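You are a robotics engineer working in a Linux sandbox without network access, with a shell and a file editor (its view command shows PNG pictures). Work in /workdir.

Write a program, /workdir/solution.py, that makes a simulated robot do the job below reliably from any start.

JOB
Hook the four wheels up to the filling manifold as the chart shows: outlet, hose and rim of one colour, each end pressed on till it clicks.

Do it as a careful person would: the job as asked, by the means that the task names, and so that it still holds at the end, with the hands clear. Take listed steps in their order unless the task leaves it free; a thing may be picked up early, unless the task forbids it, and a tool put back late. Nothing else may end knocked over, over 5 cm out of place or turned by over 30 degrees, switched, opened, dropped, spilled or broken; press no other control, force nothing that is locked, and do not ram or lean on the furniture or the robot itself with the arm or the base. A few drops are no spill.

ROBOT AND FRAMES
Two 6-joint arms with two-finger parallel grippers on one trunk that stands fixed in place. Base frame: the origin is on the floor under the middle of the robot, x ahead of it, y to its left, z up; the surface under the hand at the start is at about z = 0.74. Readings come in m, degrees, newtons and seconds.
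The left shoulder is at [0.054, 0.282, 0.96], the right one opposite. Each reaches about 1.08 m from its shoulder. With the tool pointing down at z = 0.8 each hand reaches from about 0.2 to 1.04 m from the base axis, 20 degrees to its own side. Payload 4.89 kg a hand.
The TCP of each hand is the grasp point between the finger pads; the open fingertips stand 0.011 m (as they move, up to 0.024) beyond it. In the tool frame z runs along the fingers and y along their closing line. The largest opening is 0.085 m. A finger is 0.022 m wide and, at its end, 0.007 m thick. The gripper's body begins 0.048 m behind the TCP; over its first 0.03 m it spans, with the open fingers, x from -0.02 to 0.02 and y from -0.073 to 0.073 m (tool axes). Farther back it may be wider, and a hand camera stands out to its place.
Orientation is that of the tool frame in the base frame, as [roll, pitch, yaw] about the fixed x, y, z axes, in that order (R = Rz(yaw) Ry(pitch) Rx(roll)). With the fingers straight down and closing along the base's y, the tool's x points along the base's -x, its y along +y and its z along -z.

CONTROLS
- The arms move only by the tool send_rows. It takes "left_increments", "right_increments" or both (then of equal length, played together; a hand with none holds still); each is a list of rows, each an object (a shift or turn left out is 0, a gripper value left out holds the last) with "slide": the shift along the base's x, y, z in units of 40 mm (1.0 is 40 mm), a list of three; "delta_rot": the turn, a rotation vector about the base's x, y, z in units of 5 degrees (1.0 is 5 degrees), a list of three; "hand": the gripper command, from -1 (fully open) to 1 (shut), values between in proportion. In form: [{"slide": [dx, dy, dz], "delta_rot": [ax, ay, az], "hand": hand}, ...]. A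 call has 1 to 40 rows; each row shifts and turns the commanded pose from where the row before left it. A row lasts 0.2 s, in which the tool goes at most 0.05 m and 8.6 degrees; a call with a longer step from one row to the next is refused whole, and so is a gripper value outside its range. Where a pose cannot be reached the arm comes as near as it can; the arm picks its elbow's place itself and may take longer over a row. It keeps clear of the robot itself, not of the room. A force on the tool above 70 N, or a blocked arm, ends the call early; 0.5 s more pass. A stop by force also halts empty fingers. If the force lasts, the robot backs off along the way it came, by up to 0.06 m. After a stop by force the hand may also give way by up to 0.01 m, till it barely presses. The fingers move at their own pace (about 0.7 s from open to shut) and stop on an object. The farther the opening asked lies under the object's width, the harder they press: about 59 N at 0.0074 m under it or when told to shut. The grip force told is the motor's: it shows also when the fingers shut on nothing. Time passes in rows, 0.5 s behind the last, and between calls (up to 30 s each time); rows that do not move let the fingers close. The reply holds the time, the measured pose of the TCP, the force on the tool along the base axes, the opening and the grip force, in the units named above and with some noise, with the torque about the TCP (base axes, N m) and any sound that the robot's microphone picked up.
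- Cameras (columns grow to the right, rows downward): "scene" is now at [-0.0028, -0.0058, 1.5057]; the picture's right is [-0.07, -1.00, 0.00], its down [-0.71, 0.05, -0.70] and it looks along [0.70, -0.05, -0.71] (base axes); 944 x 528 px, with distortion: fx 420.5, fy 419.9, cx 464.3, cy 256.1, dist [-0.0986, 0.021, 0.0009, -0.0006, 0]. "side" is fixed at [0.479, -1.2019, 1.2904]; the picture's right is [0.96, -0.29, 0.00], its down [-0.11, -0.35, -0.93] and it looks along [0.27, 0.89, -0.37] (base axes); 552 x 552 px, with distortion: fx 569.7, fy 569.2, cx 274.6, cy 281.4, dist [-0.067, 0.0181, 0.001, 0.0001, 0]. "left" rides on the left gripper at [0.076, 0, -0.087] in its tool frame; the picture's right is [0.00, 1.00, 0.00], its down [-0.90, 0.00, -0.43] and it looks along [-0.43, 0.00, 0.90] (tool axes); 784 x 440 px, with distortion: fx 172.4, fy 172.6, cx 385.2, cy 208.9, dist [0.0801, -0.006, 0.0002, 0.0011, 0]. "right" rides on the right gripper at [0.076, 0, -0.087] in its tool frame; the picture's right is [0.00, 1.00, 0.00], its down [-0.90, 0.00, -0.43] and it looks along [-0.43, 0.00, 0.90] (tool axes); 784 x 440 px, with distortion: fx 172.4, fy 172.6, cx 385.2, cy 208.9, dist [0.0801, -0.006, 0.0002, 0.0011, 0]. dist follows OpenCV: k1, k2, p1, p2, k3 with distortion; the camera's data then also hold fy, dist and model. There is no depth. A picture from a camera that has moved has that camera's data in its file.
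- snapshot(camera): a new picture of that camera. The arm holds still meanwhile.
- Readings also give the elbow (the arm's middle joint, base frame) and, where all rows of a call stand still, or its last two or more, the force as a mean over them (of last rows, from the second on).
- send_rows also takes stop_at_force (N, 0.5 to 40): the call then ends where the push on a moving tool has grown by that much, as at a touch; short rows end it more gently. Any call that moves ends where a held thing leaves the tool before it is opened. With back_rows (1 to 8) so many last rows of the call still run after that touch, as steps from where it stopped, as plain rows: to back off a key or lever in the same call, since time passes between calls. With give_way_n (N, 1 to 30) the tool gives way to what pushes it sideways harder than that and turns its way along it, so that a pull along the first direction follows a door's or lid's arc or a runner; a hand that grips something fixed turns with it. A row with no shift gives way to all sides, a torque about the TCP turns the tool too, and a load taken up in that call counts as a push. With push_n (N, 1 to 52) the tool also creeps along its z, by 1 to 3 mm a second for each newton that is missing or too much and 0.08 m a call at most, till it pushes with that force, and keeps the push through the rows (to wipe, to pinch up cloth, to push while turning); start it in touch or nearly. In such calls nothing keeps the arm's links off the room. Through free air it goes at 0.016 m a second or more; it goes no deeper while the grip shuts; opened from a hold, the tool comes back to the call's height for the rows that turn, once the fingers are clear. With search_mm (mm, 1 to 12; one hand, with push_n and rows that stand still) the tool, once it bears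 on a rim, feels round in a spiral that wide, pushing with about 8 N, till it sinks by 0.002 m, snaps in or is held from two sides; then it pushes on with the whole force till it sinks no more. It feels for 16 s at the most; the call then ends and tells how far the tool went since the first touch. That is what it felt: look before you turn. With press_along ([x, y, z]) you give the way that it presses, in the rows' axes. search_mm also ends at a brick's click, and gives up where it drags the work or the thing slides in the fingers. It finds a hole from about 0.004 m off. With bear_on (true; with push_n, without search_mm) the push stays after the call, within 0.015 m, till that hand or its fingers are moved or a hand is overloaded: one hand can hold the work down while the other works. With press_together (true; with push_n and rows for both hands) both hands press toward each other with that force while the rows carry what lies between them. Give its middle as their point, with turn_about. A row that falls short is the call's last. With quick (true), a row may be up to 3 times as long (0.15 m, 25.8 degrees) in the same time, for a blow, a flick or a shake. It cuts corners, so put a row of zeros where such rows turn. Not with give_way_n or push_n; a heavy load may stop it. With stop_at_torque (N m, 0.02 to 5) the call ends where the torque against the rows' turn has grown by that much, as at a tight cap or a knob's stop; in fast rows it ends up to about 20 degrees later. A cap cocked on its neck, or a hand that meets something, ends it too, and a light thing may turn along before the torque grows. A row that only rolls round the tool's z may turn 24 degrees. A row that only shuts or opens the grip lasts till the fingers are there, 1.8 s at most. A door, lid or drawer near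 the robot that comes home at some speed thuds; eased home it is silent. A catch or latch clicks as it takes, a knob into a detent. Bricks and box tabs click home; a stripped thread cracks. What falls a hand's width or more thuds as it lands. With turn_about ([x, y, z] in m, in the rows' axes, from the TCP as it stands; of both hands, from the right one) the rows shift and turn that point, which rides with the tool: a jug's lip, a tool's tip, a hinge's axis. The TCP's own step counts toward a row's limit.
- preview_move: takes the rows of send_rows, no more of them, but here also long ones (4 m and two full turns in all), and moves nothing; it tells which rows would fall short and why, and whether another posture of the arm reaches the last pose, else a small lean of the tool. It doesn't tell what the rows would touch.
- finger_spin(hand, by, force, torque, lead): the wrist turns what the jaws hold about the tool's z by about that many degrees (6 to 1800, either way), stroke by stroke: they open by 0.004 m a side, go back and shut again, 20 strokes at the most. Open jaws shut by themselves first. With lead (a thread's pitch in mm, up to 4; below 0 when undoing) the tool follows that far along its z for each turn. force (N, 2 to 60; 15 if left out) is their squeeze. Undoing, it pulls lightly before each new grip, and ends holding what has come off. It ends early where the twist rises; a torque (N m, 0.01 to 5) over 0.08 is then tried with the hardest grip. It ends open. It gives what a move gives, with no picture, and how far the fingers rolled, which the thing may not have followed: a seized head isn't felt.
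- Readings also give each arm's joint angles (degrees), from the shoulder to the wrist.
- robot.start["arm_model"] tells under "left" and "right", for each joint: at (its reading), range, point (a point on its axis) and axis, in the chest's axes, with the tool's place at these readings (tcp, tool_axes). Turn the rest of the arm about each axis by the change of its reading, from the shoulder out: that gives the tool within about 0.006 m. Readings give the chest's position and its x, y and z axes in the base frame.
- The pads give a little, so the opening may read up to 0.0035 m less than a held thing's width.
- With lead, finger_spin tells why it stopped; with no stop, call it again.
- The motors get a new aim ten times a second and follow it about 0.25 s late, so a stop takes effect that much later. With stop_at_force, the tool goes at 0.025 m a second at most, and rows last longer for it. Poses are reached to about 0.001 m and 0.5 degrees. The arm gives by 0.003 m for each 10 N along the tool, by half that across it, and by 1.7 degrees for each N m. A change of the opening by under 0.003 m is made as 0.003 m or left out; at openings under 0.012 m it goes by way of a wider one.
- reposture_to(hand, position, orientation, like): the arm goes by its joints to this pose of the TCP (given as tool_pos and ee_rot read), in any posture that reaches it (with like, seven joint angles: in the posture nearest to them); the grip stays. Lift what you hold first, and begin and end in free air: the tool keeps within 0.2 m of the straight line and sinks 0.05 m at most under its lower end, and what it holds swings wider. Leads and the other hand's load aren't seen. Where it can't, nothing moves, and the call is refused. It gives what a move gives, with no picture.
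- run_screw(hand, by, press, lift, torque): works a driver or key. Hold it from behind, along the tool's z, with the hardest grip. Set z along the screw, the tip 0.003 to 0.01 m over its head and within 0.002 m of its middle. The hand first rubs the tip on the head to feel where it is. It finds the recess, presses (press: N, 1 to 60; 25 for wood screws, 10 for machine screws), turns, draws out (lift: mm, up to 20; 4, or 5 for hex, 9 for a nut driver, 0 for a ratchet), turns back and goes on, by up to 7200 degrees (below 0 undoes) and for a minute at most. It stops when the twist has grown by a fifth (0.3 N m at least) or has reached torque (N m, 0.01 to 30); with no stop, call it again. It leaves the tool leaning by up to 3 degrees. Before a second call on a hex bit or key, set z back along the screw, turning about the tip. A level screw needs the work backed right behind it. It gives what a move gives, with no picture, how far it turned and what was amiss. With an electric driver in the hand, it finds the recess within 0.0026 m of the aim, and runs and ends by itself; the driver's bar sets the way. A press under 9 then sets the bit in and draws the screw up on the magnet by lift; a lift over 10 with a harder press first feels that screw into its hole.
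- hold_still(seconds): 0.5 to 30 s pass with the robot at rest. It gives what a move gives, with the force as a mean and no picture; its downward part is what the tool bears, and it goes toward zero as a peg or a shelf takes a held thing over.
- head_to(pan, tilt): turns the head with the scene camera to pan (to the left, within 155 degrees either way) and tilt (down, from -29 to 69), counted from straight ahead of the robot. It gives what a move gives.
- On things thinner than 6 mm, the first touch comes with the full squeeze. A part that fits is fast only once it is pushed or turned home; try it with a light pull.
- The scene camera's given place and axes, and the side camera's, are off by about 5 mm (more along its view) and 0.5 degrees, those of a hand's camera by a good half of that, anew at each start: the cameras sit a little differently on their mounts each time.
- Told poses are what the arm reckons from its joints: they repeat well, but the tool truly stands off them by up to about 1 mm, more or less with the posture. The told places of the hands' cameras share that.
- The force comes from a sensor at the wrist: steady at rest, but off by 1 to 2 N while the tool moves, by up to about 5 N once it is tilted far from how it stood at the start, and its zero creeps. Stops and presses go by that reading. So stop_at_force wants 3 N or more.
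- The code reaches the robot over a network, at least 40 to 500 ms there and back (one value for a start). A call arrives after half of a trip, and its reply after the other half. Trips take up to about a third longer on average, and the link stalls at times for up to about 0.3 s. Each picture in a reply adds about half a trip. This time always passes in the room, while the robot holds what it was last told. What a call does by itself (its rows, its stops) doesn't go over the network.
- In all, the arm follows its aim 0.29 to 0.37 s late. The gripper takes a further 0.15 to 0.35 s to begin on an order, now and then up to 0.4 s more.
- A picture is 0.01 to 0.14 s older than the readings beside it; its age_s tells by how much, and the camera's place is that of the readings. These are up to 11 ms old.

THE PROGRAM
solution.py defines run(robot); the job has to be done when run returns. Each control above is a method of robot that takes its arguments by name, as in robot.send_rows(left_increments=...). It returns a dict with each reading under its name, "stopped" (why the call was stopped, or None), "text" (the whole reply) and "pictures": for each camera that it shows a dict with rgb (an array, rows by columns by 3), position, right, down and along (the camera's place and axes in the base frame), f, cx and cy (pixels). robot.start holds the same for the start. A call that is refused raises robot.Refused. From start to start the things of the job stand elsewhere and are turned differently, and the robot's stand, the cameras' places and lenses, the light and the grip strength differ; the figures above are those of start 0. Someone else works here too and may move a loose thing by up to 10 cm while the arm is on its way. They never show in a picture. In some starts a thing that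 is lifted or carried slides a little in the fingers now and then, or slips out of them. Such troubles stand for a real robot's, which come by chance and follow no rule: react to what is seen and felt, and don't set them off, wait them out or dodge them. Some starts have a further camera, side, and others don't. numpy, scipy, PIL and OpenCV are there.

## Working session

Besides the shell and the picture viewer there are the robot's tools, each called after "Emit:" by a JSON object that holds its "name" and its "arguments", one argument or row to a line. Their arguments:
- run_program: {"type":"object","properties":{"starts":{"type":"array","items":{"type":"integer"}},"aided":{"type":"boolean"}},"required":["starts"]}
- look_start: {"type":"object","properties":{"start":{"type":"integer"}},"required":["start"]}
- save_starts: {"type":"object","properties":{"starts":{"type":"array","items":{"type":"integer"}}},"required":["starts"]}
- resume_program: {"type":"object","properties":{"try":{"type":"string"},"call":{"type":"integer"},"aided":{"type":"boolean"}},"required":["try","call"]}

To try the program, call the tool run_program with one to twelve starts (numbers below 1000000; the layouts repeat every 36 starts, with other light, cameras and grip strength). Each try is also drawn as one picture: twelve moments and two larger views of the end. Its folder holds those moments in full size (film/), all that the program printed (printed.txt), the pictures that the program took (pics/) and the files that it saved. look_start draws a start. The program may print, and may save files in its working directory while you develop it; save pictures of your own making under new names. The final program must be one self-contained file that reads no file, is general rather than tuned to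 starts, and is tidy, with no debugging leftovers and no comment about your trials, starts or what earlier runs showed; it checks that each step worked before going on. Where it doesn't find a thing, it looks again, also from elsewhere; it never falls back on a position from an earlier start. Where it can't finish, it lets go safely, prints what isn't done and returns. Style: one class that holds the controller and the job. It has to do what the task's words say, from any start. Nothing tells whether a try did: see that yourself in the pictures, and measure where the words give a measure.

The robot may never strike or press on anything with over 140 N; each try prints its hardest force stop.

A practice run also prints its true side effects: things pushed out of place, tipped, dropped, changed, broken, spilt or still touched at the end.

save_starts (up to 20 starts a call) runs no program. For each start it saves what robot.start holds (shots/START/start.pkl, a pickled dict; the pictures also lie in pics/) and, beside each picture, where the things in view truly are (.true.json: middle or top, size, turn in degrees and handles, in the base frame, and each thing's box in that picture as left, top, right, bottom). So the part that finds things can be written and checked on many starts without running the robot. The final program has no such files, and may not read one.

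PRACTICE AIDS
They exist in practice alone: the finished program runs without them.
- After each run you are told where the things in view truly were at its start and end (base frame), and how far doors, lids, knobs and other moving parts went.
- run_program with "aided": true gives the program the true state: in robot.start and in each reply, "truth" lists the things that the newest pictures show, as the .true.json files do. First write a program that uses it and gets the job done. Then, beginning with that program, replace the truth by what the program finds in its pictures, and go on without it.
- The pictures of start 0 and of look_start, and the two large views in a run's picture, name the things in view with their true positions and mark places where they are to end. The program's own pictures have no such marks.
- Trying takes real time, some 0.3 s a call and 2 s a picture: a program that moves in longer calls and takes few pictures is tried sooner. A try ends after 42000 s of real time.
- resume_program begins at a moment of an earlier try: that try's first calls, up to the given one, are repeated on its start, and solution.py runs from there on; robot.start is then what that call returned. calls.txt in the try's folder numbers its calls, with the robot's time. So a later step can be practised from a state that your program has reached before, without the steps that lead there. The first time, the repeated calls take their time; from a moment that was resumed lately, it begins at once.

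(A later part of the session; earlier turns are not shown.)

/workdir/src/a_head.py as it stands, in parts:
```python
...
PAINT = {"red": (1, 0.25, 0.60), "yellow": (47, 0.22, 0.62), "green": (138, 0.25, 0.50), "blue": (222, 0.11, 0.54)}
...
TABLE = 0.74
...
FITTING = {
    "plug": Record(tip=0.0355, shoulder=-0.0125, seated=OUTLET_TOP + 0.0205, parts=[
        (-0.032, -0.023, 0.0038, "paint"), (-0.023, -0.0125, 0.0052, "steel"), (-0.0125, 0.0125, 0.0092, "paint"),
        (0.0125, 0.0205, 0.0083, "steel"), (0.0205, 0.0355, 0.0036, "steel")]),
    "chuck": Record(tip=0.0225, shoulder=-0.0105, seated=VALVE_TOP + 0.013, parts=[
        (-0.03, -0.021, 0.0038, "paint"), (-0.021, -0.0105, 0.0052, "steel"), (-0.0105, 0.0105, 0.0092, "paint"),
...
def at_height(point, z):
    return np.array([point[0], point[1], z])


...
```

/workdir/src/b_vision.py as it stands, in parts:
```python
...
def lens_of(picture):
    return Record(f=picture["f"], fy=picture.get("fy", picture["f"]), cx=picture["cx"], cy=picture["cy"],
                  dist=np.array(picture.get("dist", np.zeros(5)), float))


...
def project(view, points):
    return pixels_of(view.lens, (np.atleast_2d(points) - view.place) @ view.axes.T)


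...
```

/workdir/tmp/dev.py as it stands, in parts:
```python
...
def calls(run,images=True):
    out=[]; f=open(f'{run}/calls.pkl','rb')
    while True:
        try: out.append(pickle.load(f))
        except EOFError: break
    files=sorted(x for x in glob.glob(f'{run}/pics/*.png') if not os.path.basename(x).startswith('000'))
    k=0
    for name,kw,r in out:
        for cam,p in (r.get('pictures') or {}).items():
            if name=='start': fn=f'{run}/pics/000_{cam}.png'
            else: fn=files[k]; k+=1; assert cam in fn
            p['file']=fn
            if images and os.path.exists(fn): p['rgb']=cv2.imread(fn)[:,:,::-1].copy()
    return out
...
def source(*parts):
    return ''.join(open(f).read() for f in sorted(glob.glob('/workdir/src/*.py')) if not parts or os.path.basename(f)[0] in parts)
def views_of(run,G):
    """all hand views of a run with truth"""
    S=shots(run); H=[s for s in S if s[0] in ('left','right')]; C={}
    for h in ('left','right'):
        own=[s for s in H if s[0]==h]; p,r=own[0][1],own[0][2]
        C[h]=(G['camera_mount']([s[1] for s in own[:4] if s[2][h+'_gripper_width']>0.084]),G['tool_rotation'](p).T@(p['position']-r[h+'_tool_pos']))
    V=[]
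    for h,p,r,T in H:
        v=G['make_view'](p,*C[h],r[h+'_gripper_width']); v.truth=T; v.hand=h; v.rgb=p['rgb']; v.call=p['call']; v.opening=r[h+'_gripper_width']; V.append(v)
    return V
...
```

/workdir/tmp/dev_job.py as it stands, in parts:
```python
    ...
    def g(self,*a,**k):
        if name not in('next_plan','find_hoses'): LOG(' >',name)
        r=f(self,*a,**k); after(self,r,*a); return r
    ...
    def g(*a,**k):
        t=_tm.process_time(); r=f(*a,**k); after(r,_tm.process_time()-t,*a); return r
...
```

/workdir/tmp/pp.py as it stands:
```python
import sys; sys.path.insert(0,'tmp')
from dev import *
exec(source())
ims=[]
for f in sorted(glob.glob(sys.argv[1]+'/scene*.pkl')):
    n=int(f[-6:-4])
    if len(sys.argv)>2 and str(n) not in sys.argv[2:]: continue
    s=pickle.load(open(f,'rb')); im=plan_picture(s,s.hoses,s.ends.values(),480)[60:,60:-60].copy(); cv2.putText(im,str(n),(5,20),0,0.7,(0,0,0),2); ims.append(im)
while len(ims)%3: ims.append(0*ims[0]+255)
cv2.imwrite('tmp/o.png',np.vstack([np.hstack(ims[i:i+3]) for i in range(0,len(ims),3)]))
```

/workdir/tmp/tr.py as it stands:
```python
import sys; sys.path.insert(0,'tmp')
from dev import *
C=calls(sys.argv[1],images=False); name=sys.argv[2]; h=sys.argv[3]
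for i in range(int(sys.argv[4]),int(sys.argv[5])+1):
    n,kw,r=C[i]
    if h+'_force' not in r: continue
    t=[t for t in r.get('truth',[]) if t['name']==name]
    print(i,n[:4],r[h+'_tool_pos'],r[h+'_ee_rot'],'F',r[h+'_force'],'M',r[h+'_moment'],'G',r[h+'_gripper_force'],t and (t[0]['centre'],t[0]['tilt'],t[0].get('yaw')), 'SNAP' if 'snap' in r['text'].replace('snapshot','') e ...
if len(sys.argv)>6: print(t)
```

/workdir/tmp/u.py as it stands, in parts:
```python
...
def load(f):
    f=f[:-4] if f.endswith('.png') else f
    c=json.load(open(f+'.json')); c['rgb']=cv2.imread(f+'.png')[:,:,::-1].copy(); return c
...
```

View /workdir/tmp/o.png

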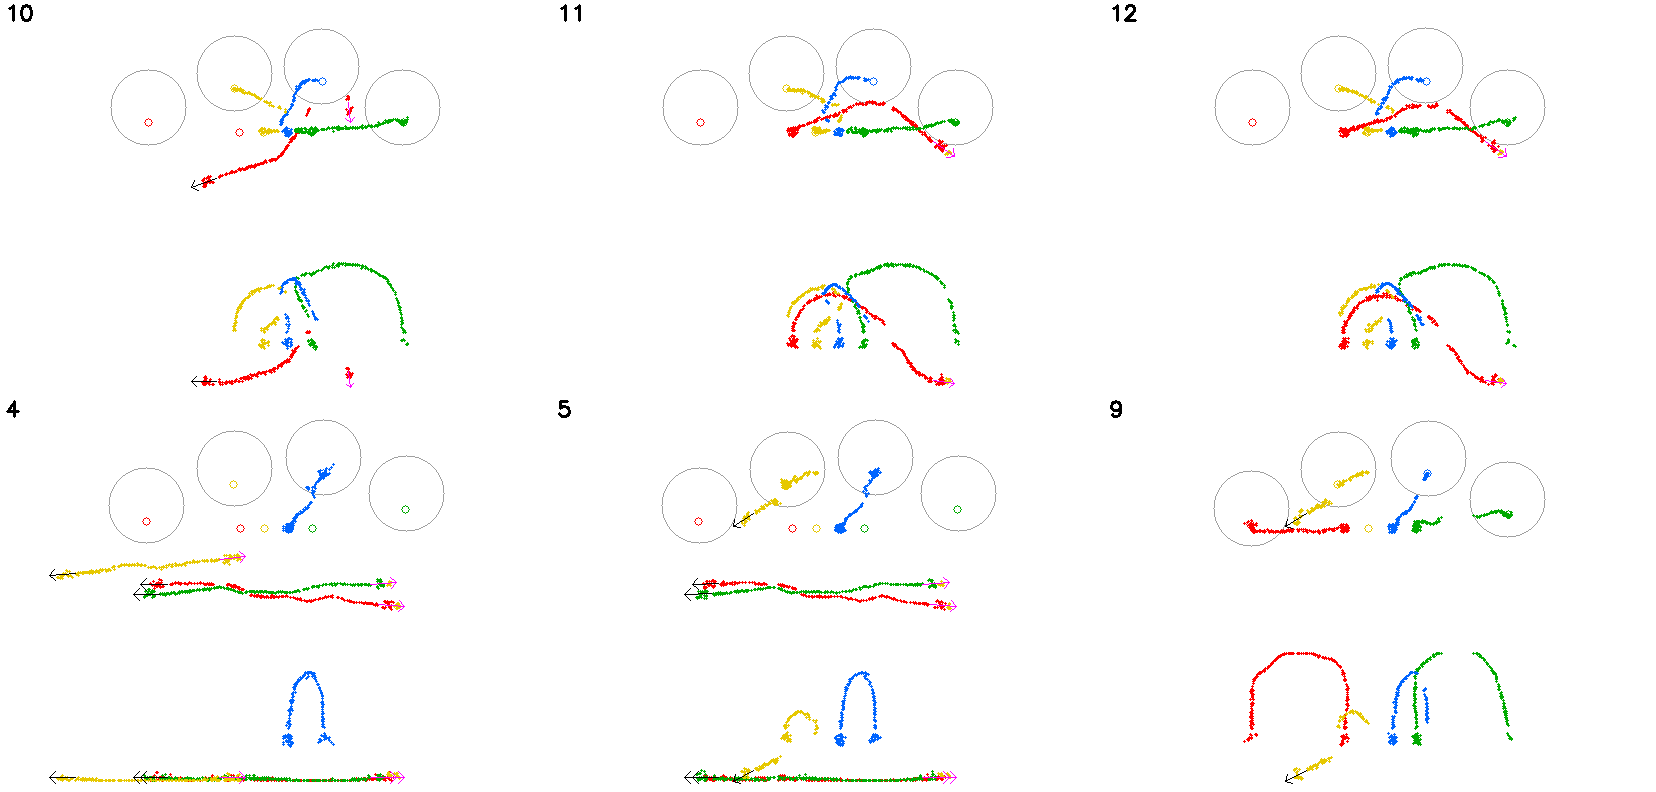

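```bash
cd /workdir && python tmp/pp.py runs/019_start24 1 2 3 4 5 6 && awk '/^STEP 1 /,/^LAID/' runs/019_start24/log.txt | grep -v 'snap left\|snap right' | cut -c1-200 | head -24; python tmp/tr.py runs/019_start24 'red valve chuck' left 14 24 | cut -c1-200; sed -n 1,40p runs/019_start24/log.txt | grep plan | cut -c1-200
```

```text
STEP 1 left red hose cost 13.6 | grasp c5.2 slant 90 open 0.027 az -81 at [0.68 0.31 0.74] beyond 0.10 | hang True to [0.67 0.3  0.78] az -90
 > lay_anew
 > take
   #14 l t38 13  [0.6837, 0.318, 1.0205] F [0.1, 1.0, -0.1] w 0.0271  
   #15 l t42 15  [0.6841, 0.318, 0.8203] F [-0.3, -0.2, 0.2] w 0.0271  
   #16 l t45 2 {'stop_at_force': 6} [0.6839, 0.3181, 0.7873] F [-0.1, 0.3, 0.3] w 0.0271  
   #17 l t47 7 {'stop_at_force': 7} [0.6841, 0.3172, 0.7651] F [-0.6, 0.5, 0.9] w 0.0271  
   #18 l t49 1  [0.6841, 0.3173, 0.7652] F [-0.5, 0.5, 0.3] w 0.006  
TAKE [-0.0046  0.      0.0217] [ 1.  0. -0.] m0.00 0.006
 > carry
   #19 l t70 18 {'stop_at_force': 7} [0.7839, 0.1154, 1.1458] F [-0.1, 1.2, -0.6] w 0.006  
   #20 l t79 40  [0.6688, 0.2449, 0.868] F [-0.4, -0.2, -0.6] w 0.006  
   #21 l t81 6  [0.6677, 0.3048, 0.8156] F [-0.4, -0.1, -0.1] w 0.006  
CARRY True
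   #22 l t84 3 {'stop_at_force': 4} [0.6676, 0.3047, 0.7764] F [-0.4, -0.3, -0.1] w 0.006  
   #23 l t86 1  [0.6676, 0.3047, 0.7764] F [-0.5, 0.3, 0.0] w 0.0319  
   #24 l t88 6  [0.6674, 0.3057, 0.8157] F [-0.2, 0.6, -0.9] w 0.0319  
LAID
14 send [0.6837, 0.318, 1.0205] [179.9, -0.4, 99.5] F [0.1, 1.0, -0.1] M [-0.13, 0.03, 0.0] G 0.1 ([0.94, 0.054, 0.791], 88, 72.0) 
15 send [0.6841, 0.318, 0.8203] [-179.9, 0.1, 99.1] F [-0.3, -0.2, 0.2] M [0.04, -0.05, 0.02] G 0.1 ([0.94, 0.054, 0.791], 88, 72.0) 
16 send [0.6839, 0.3181, 0.7873] [-179.9, 0.1, 99.6] F [-0.1, 0.3, 0.3] M [-0.05, -0.01, 0.01] G 0.1 ([0.94, 0.054, 0.791], 88, 72.0) 
17 send [0.6841, 0.3172, 0.7651] [-179.9, 0.1, 99.5] F [-0.6, 0.5, 0.9] M [-0.09, -0.11, 0.0] G 0.0 ([0.94, 0.054, 0.791], 88, 72.0) 
18 send [0.6841, 0.3173, 0.7652] [-179.9, 0.1, 99.5] F [-0.5, 0.5, 0.3] M [-0.06, -0.09, 0.0] G 26.9 ([0.94, 0.054, 0.792], 88, 72.0) 
19 send [0.7839, 0.1154, 1.1458] [179.9, -0.4, 99.5] F [-0.1, 1.2, -0.6] M [-0.17, -0.03, 0.0] G 27.3 ([0.948, 0.041, 0.803], 43, 34.0) 
20 send [0.6688, 0.2449, 0.868] [179.8, 0.2, 90.7] F [-0.4, -0.2, -0.6] M [-0.06, -0.09, 0.01] G 26.7 ([0.72, -0.147, 0.752], 78, 31.0) 
21 send [0.6677, 0.3048, 0.8156] [179.8, 0.2, 90.8] F [-0.4, -0.1, -0.1] M [-0.05, -0.08, 0.01] G 27.1 ([0.719, -0.095, 0.753], 76, 36.0) 
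22 send [0.6676, 0.3047, 0.7764] [179.8, 0.2, 90.2] F [-0.4, -0.3, -0.1] M [0.0, -0.08, 0.02] G 27.7 ([0.719, -0.095, 0.753], 76, 38.0) 
23 send [0.6676, 0.3047, 0.7764] [179.8, 0.2, 90.2] F [-0.5, 0.3, 0.0] M [-0.03, -0.07, 0.02] G 0.0 ([0.719, -0.095, 0.753], 76, 38.0) 
24 send [0.6674, 0.3057, 0.8157] [179.8, 0.2, 90.2] F [-0.2, 0.6, -0.9] M [-0.07, -0.04, 0.0] G 0.0 ([0.719, -0.095, 0.753], 76, 38.0) 
    plan 2.1s red shift left red hose cost 13.6 | grasp c5.2 slant 90 open 0.027 az -81 at [0.68 0.31 0.74] beyond 0.10 | hang True to [0.67 0.3  0.78] az -90
```

View /workdir/tmp/o.png

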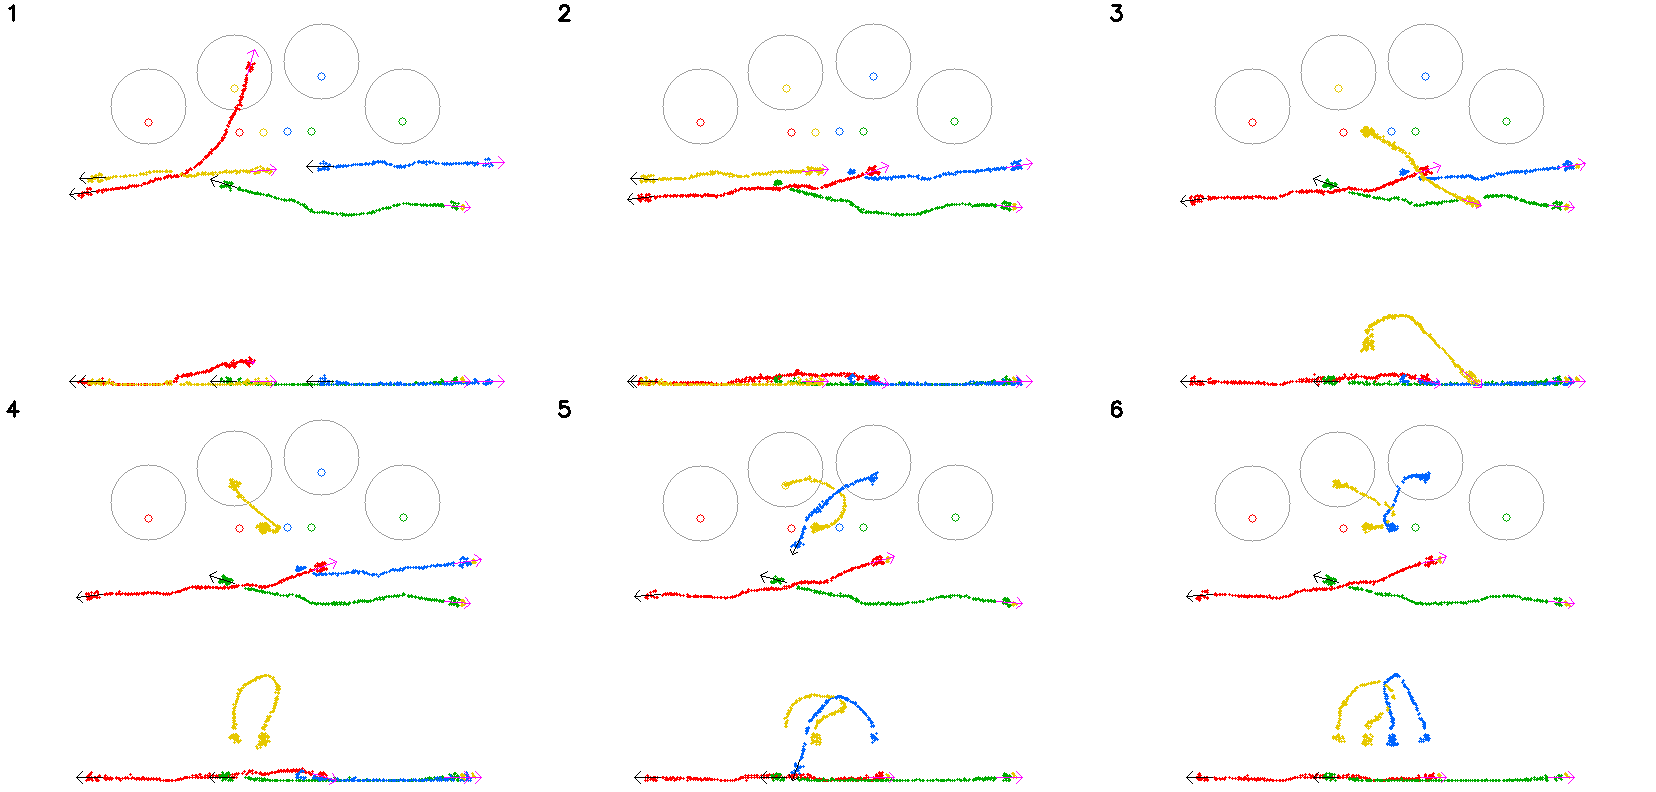

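```bash
cd /workdir && python tmp/pp.py runs/019_start24 7 8 9 && awk '/^STEP 6 /,/^STEP 9/' runs/019_start24/log.txt | grep -v '^   #\|^ >' | cut -c1-200 | grep 'plan\|STEP\|end red\|end green'
```

```text
STEP 6 right green chuck cost 3.6 | grasp c2.1 slant 45 open 0.036 az 85 at [ 0.65 -0.37  0.75] | seat az 110 c0.0 | hang False land [0.68 0.02]
    end red plug [0.6599 0.3679 0.7492] [-0.05  1.   -0.  ] m0.16 centre [0.66  0.374 0.749] ([0.661, 0.375, 0.749], 90)
    end red chuck [ 0.7313 -0.1051  0.7492] [ 0.29 -0.96 -0.  ] m0.33 centre [ 0.732 -0.106  0.749] ([0.732, -0.107, 0.749], 90)
    end green plug [0.6892 0.0749 0.7492] [ 0.17  0.99 -0.  ] m0.40 centre [0.69  0.081 0.749] ([0.689, 0.079, 0.749], 90)
    plan 0.7s green plug left green plug cost 13.5 | grasp c12.6 slant 65 open 0.036 az -100 at [0.69 0.07 0.75] | seat az -10 c0.0 | hang False land [ 0.82 -0.26]
    plan 2.6s green shift left green hose cost 6.5 | grasp c1.4 slant 65 open 0.036 az -78 at [ 0.68 -0.02  0.75] beyond 0.10 | hang False to [0.7  0.01 0.77] az -66
STEP 7 left green hose cost 6.5 | grasp c1.4 slant 65 open 0.036 az -78 at [ 0.68 -0.02  0.75] beyond 0.10 | hang False to [0.7  0.01 0.77] az -66
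    end red plug [0.6594 0.3691 0.7492] [0.03 1.   0.  ] m0.17 centre [0.66  0.376 0.749] ([0.661, 0.376, 0.749], 90)
    end red chuck [ 0.7297 -0.1031  0.7492] [ 0.38 -0.92 -0.  ] m0.25 centre [ 0.73  -0.104  0.749] ([0.73, -0.104, 0.749], 90)
    end green plug [0.6596 0.0932 0.7492] [-0.35  0.94 -0.  ] m0.21 centre [0.657 0.099 0.749] ([0.658, 0.099, 0.75], 85)
    plan 0.8s green plug left green plug cost 7.5 | grasp c6.4 slant 45 open 0.036 az -70 at [0.66 0.09 0.75] | seat az 0 c0.0 | hang False land [ 0.82 -0.26]
STEP 8 left green plug cost 7.5 | grasp c6.4 slant 45 open 0.036 az -70 at [0.66 0.09 0.75] | seat az 0 c0.0 | hang False land [ 0.82 -0.26]
    end red plug [0.6976 0.1432 0.7492] [-0.34  0.94 -0.  ] m0.16 centre [0.695 0.149 0.749] ([0.696, 0.15, 0.749], 90)
    end red chuck [ 0.8463 -0.1525  0.759 ] [-0.76 -0.01 -0.65] m0.30 centre [ 0.846 -0.153  0.758] ([0.847, -0.153, 0.758], 57)
STEP 9 right green plug RESEAT cost 1.3 az 120
```

View /workdir/tmp/o.png

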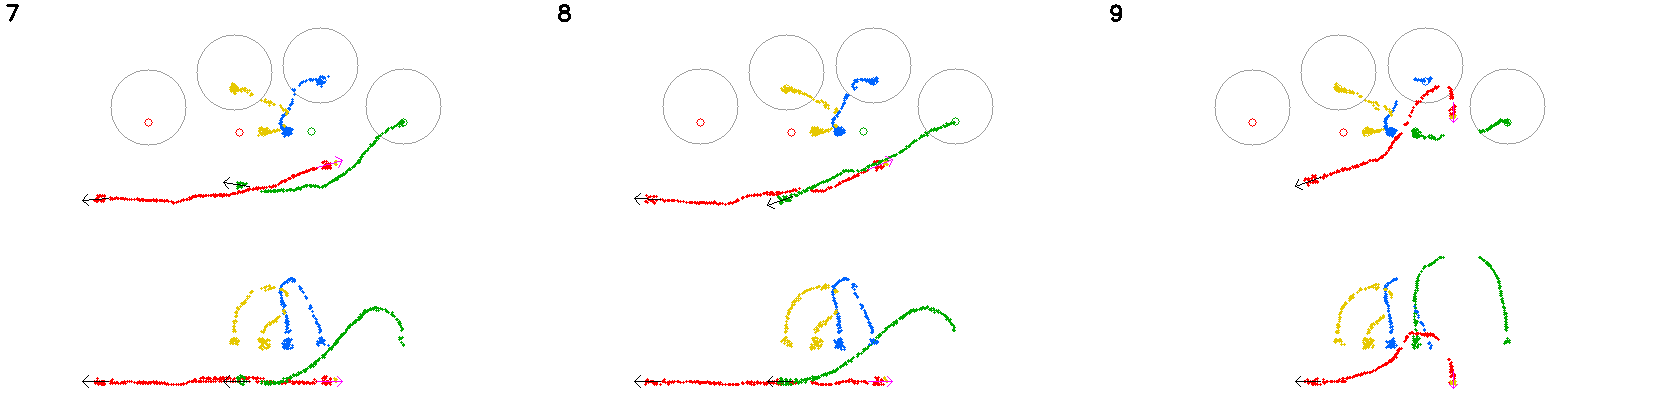

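```bash
cd /workdir && awk '/^STEP 8 /,/^DONE/' runs/019_start24/log.txt | cut -c1-150 | head -16; cat > tmp/pic.py <<'EOF'
import sys; sys.path.insert(0,'tmp')
from dev import *
C=calls(sys.argv[1],images=False); ims=[]
for a in sys.argv[2:]:
    for cam,p in C[int(a)][2]['pictures'].items():
        im=cv2.resize(cv2.imread(p['file']),(784,440)); cv2.putText(im,a+' '+cam,(5,20),0,0.7,(0,0,255),2); ims.append(im)
if len(ims)%2: ims.append(0*ims[0])
cv2.imwrite('tmp/o.png',np.vstack([np.hstack(ims[i:i+2]) for i in range(0,len(ims),2)]))
EOF
```

```text
STEP 8 left green plug cost 7.5 | grasp c6.4 slant 45 open 0.036 az -70 at [0.66 0.09 0.75] | seat az 0 c0.0 | hang False land [ 0.82 -0.26]
 > put_on
 > take
   #304 l t942 21  [0.663, 0.0843, 1.02] F [0.6, -0.4, 0.1] w 0.0355  
   #305 l t946 15  [0.6634, 0.0845, 0.8212] F [0.2, -0.3, 0.5] w 0.0355  
   #306 l t949 2 {'stop_at_force': 6} [0.6627, 0.0842, 0.7883] F [0.9, -0.3, 1.3] w 0.0355  
   #307 snap left
NEAR [0.6599 0.0933 0.7492] [-0.37  0.93  0.  ] m0.09 [ 0.4  0.1 -0. ]
   #308 l t952 7 {'stop_at_force': 7} [0.6627, 0.0853, 0.766] F [-0.5, -0.2, 0.6] w 0.0355  
   #309 l t954 1  [0.663, 0.0852, 0.7664] F [-0.7, 0.5, 3.3] w 0.018  
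TAKE [-0.006   0.      0.0183] [ 0.71 -0.    0.71] m0.00 0.018
 > carry
   #310 l t962 20 {'stop_at_force': 7} [0.6844, 0.039, 0.9189] F [0.6, 2.4, -1.8] w 0.018  
   #311 l t969 22 {'stop_at_force': 9} [0.7831, -0.0746, 0.9151] F [-1.9, 2.0, 0.4] w 0.018  
CARRY True
 > line_up
```

```bash
cd /workdir && awk '/^STEP 8 /,/^DONE/' runs/019_start24/log.txt | grep snap | head -3; python tmp/pic.py runs/019_start24 307 313; python tmp/tr.py runs/019_start24 'red valve chuck' left 309 313 | cut -c1-200
```

```text
   #307 snap left
   #313 snap left
309 send [0.663, 0.0852, 0.7664] [179.7, -44.9, 110.8] F [-0.7, 0.5, 3.3] M [-0.07, -0.07, -0.08] G 51.9 ([0.738, -0.102, 0.749], 90, 22.0) 
310 send [0.6844, 0.039, 0.9189] [180.0, 25.0, 110.4] F [0.6, 2.4, -1.8] M [-0.25, 0.08, -0.08] G 52.0 ([0.724, -0.073, 0.763], 14, 142.0) 
311 send [0.7831, -0.0746, 0.9151] [-179.7, 45.0, 179.9] F [-1.9, 2.0, 0.4] M [-0.05, -0.06, -0.22] G 51.6 ([0.774, -0.124, 0.762], 26, 137.0) 
312 send [0.7832, -0.0742, 0.9034] [179.9, 45.5, 180.0] F [-1.1, 1.6, 1.7] M [-0.15, -0.1, -0.3] G 51.5 ([0.827, -0.15, 0.762], 6, 151.0) 
```

View /workdir/tmp/o.png

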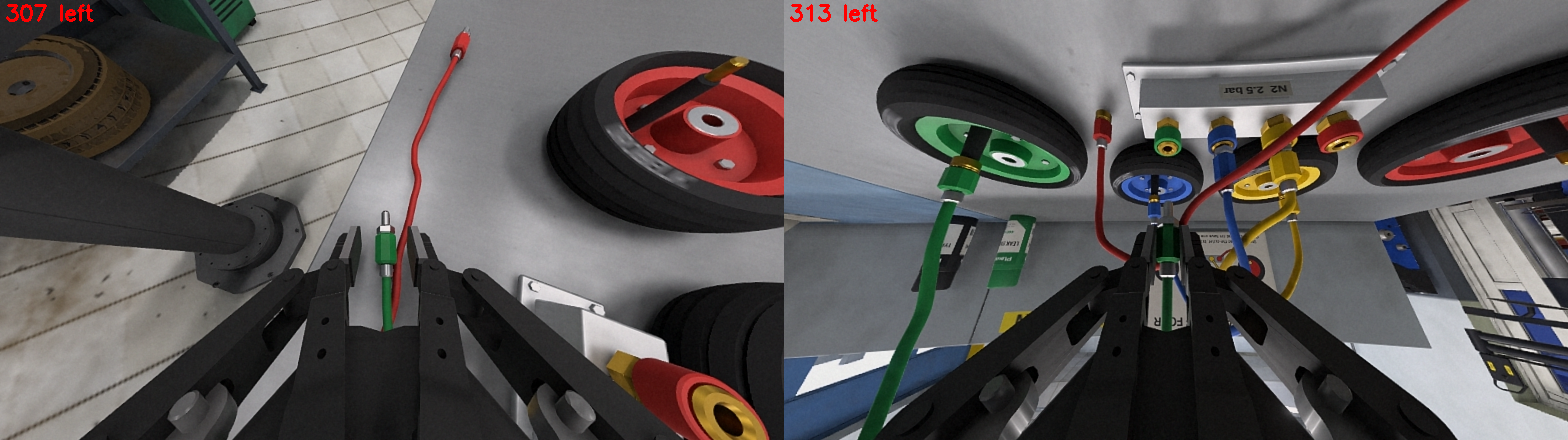

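```bash
cd /workdir && cat > tmp/c1.py <<'EOF'
import sys; sys.path.insert(0,'tmp')
from dev import *
exec(source()); G=globals()
from itertools import combinations
for run in sys.argv[1:]:
  for f in sorted(glob.glob(run+'/scene*.pkl')):
    s=pickle.load(open(f,'rb'))
    for a,b in combinations(PAINT,2):
        if sum((c,k) in s.on for c in (a,b) for k in FITTING)>1: continue
        A,B=s.hoses[a],s.hoses[b]
        if not len(A) or not len(B): continue
        d=A[:,None]-B; close=(np.hypot(d[...,0],d[...,1])<0.010)&(np.minimum(A[:,None,2],B[:,2])<TABLE+0.03)&(abs(d[...,2])<0.03)
        i,j=np.nonzero(close)
        if not len(i): continue
        P=A[i]; _,g=connected_components(np.linalg.norm(P[:,None]-P,axis=-1)<0.02,directed=False)
        print(f[9:-4],a,b,' | '.join('%s n%d d%.1f dz %.1f (%.0f %.0f)'%(P[g==k].mean(0)[:2].round(2),(g==k).sum(),1000*np.hypot(*d[i,j][g==k][:,:2].T).min(),1000*d[i,j][g==k][:,2].mean(),1000*(A[i][g==k][:,2].mean()-TABLE),1000*(B[j][g==k][:,2].mean()-TABLE)) for k in range(g.max()+1)))
EOF
python tmp/c1.py runs/019_start24 runs/019_start2 runs/019_start30 | cut -c1-230 | head -50
```

```text
start24/scene01 red yellow [0.71 0.2 ] n77 d2.5 dz 12.3 (18 6)
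start24/scene01 yellow green [ 0.64 -0.39] n10 d7.4 dz 6.6 (15 9)
start24/scene02 red green [0.68 0.03] n2 d9.8 dz 19.0 (23 4) | [0.69 0.08] n105 d5.3 dz 12.9 (24 11)
start24/scene02 red blue [ 0.71 -0.08] n43 d7.1 dz 2.7 (13 10)
start24/scene02 yellow green [ 0.64 -0.39] n16 d8.0 dz 4.3 (14 10)
start24/scene03 red green [0.68 0.05] n58 d5.9 dz 11.8 (19 7) | [0.68 0.1 ] n13 d6.5 dz -5.2 (11 16)
start24/scene03 red blue [ 0.7  -0.05] n17 d8.1 dz 3.3 (23 20) | [ 0.71 -0.09] n38 d5.5 dz 4.3 (12 8)
start24/scene03 yellow green [ 0.65 -0.39] n3 d9.8 dz 8.0 (17 9) | [ 0.66 -0.17] n12 d2.9 dz 21.7 (26 4)
start24/scene03 yellow blue [ 0.73 -0.41] n7 d6.8 dz 6.3 (15 9)
start24/scene04 red green [0.68 0.04] n53 d6.9 dz 13.5 (21 7) | [0.68 0.1 ] n32 d5.6 dz -6.3 (11 18)
start24/scene04 red blue [ 0.71 -0.08] n87 d4.2 dz 4.5 (17 12)
start24/scene05 red green [0.68 0.06] n14 d6.5 dz 6.6 (14 7)
start24/scene06 red green [0.67 0.1 ] n17 d4.5 dz -1.8 (9 11) | [0.68 0.07] n23 d6.6 dz 5.0 (12 7)
start24/scene07 red green [0.67 0.08] n14 d6.4 dz -2.7 (15 18) | [0.68 0.02] n69 d5.9 dz 3.2 (10 7)
start24/scene08 red green [0.67 0.09] n75 d6.2 dz 0.0 (7 7) | [0.68 0.03] n41 d3.9 dz -9.2 (8 17)
start2/scene01 red yellow [ 0.63 -0.22] n40 d6.9 dz -4.7 (9 13)
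start2/scene01 red green [0.65 0.1 ] n45 d4.6 dz -2.0 (7 9) | [0.65 0.15] n38 d6.7 dz -0.2 (8 9) | [ 0.67 -0.17] n11 d7.8 dz 3.6 (10 6) | [ 0.67 -0.07] n45 d6.2 dz -2.3 (6 9)
start2/scene01 yellow green [ 0.68 -0.33] n9 d7.2 dz 7.3 (17 10)
start2/scene01 yellow blue [ 0.74 -0.43] n3 d8.2 dz 5.3 (15 10)
start2/scene02 red yellow [ 0.63 -0.22] n28 d6.2 dz -1.0 (13 14)
start2/scene02 red green [0.65 0.1 ] n45 d5.6 dz -2.0 (6 9) | [0.65 0.15] n61 d5.8 dz -0.4 (8 8) | [ 0.66 -0.17] n19 d6.3 dz 3.8 (10 6) | [ 0.67 -0.07] n44 d6.0 dz -3.8 (6 9)
start2/scene02 yellow green [ 0.69 -0.32] n4 d8.6 dz 10.0 (19 9)
start2/scene02 yellow blue [ 0.74 -0.43] n12 d6.2 dz 5.3 (15 10)
start2/scene03 red yellow [ 0.63 -0.22] n8 d8.3 dz -0.5 (12 12)
start2/scene03 red green [0.65 0.1 ] n50 d4.8 dz -2.5 (6 9) | [0.65 0.15] n34 d5.5 dz -2.2 (7 9) | [ 0.67 -0.17] n18 d7.1 dz 1.6 (10 8) | [ 0.67 -0.07] n38 d6.1 dz -2.5 (6 9)
start2/scene03 yellow green [ 0.68 -0.33] n14 d3.3 dz 8.9 (15 7)
start2/scene03 yellow blue [ 0.74 -0.43] n3 d7.9 dz 6.7 (17 10)
start2/scene04 red green [0.65 0.1 ] n40 d6.0 dz -2.3 (6 8) | [0.65 0.15] n48 d6.3 dz 0.8 (8 8) | [ 0.66 -0.06] n25 d5.9 dz -2.6 (7 9) | [ 0.67 -0.16] n24 d6.9 dz 1.2 (9 7) | [ 0.68 -0.08] n8 d5.9 dz 0.3 (6 6)
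start2/scene05 red green [0.65 0.15] n66 d5.9 dz -0.2 (8 8) | [0.65 0.1 ] n55 d4.8 dz -2.2 (7 9) | [ 0.67 -0.07] n29 d4.1 dz -5.9 (6 12) | [ 0.67 -0.16] n18 d6.9 dz 4.0 (10 6)
start2/scene06 red green [0.65 0.1 ] n41 d6.5 dz -2.4 (7 9) | [0.65 0.14] n45 d5.5 dz -1.1 (10 11) | [ 0.66 -0.17] n21 d6.2 dz 2.1 (10 8) | [ 0.67 -0.07] n25 d5.7 dz -5.0 (5 10)
start2/scene07 red green [0.65 0.15] n45 d6.8 dz -1.6 (8 10) | [0.65 0.1 ] n44 d5.3 dz -2.2 (6 9) | [ 0.67 -0.17] n19 d4.9 dz 4.0 (10 6) | [ 0.66 -0.06] n36 d6.5 dz -2.7 (7 10) | [ 0.68 -0.08] n13 d8.0 dz -1.5 (7 8)
start30/scene01 red yellow [ 0.63 -0.24] n15 d6.3 dz -6.0 (10 16)
start30/scene01 yellow green [ 0.69 -0.37] n10 d6.1 dz 9.2 (18 9)
start30/scene01 green blue [ 0.71 -0.06] n1 d9.3 dz -8.0 (12 20)
start30/scene02 red yellow [ 0.64 -0.24] n6 d8.6 dz -3.3 (11 14)
start30/scene02 red green [ 0.66 -0.02] n17 d7.8 dz -2.9 (4 7) | [0.67 0.06] n136 d4.0 dz -1.6 (6 8) | [0.68 0.25] n9 d6.2 dz 7.1 (15 8) | [0.68 0.13] n41 d7.3 dz 1.5 (7 6)
start30/scene02 yellow green [ 0.68 -0.23] n3 d8.7 dz 6.0 (16 10)
start30/scene03 red yellow [ 0.64 -0.24] n4 d6.5 dz -5.5 (10 16)
start30/scene03 red green [0.66 0.05] n153 d5.2 dz -2.2 (6 8) | [0.68 0.25] n22 d5.6 dz 7.6 (15 7) | [0.68 0.13] n41 d6.2 dz 0.9 (8 7)
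start30/scene03 yellow green [ 0.68 -0.23] n15 d3.1 dz 8.1 (15 7)
start30/scene04 red yellow [ 0.64 -0.24] n12 d6.5 dz -5.5 (11 16)
start30/scene04 red green [0.66 0.04] n246 d5.5 dz -1.8 (6 8) | [0.68 0.25] n6 d6.6 dz 4.3 (13 9) | [0.68 0.14] n41 d6.8 dz 1.1 (8 6)
start30/scene04 yellow green [ 0.68 -0.23] n3 d7.7 dz 6.0 (16 10)
start30/scene05 red yellow [ 0.64 -0.24] n8 d7.6 dz -4.8 (10 15)
start30/scene05 red green [0.67 0.05] n175 d5.4 dz -1.7 (7 8) | [0.68 0.26] n30 d6.3 dz 2.9 (12 9) | [0.68 0.14] n36 d7.2 dz 1.5 (7 6)
start30/scene05 yellow green [ 0.68 -0.23] n9 d6.9 dz 8.0 (18 10)
start30/scene06 red yellow [ 0.64 -0.24] n21 d6.1 dz -6.9 (8 15)
start30/scene06 red green [0.68 0.07] n2 d8.8 dz -2.0 (6 8) | [0.69 0.11] n2 d9.1 dz 2.0 (8 6)
start30/scene07 red yellow [ 0.64 -0.24] n8 d6.6 dz -4.8 (11 16)
```

```bash
cd /workdir && cat > tmp/c2.py <<'EOF'
import sys; sys.path.insert(0,'tmp')
from dev import *
exec(source()); G=globals()
ims=[]
for run in sys.argv[1:]:
    C=calls(run,images=False); p=C[0][2]['pictures']['scene']; im=cv2.imread(p['file'])
    s=pickle.load(open(run+'/scene01.pkl','rb')); m=s.manifold
    v=Record(lens=lens_of(p),place=np.array(p['position']),axes=np.array([p['right'],p['down'],p['along']]))
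    al=m.along*np.sign(m.along[1])
    a,b=np.meshgrid(np.arange(1.2,-1.2,-0.002),np.arange(-0.55,0.35,0.002)); P=at_height(m.middle,TABLE)+a[...,None]*al+b[...,None]*m.front
    uv=project(v,P).astype(np.float32); o=cv2.remap(im,uv[...,0],uv[...,1],cv2.INTER_LINEAR)
    for t in np.arange(-1.0,1.01,0.2): x=int((1.2-t)/0.002); cv2.line(o,(x,0),(x,15),(0,0,255),1); cv2.putText(o,'%.1f'%t,(x,28),0,0.4,(0,0,255),1)
    for t in (0,0.1,0.2,0.3): y=int((t+0.55)/0.002); cv2.line(o,(0,y),(1200,y),(0,0,255),1)
    ims.append(o); print(m.middle,m.front)
cv2.imwrite('tmp/o.png',np.vstack(ims))
EOF
python tmp/c2.py runs/019_start26 runs/019_start17
```

```text
[ 0.799  -0.0996  0.808 ] [-1.     -0.0082  0.    ]
[0.7994 0.0503 0.808 ] [-1.    -0.004  0.   ]
```

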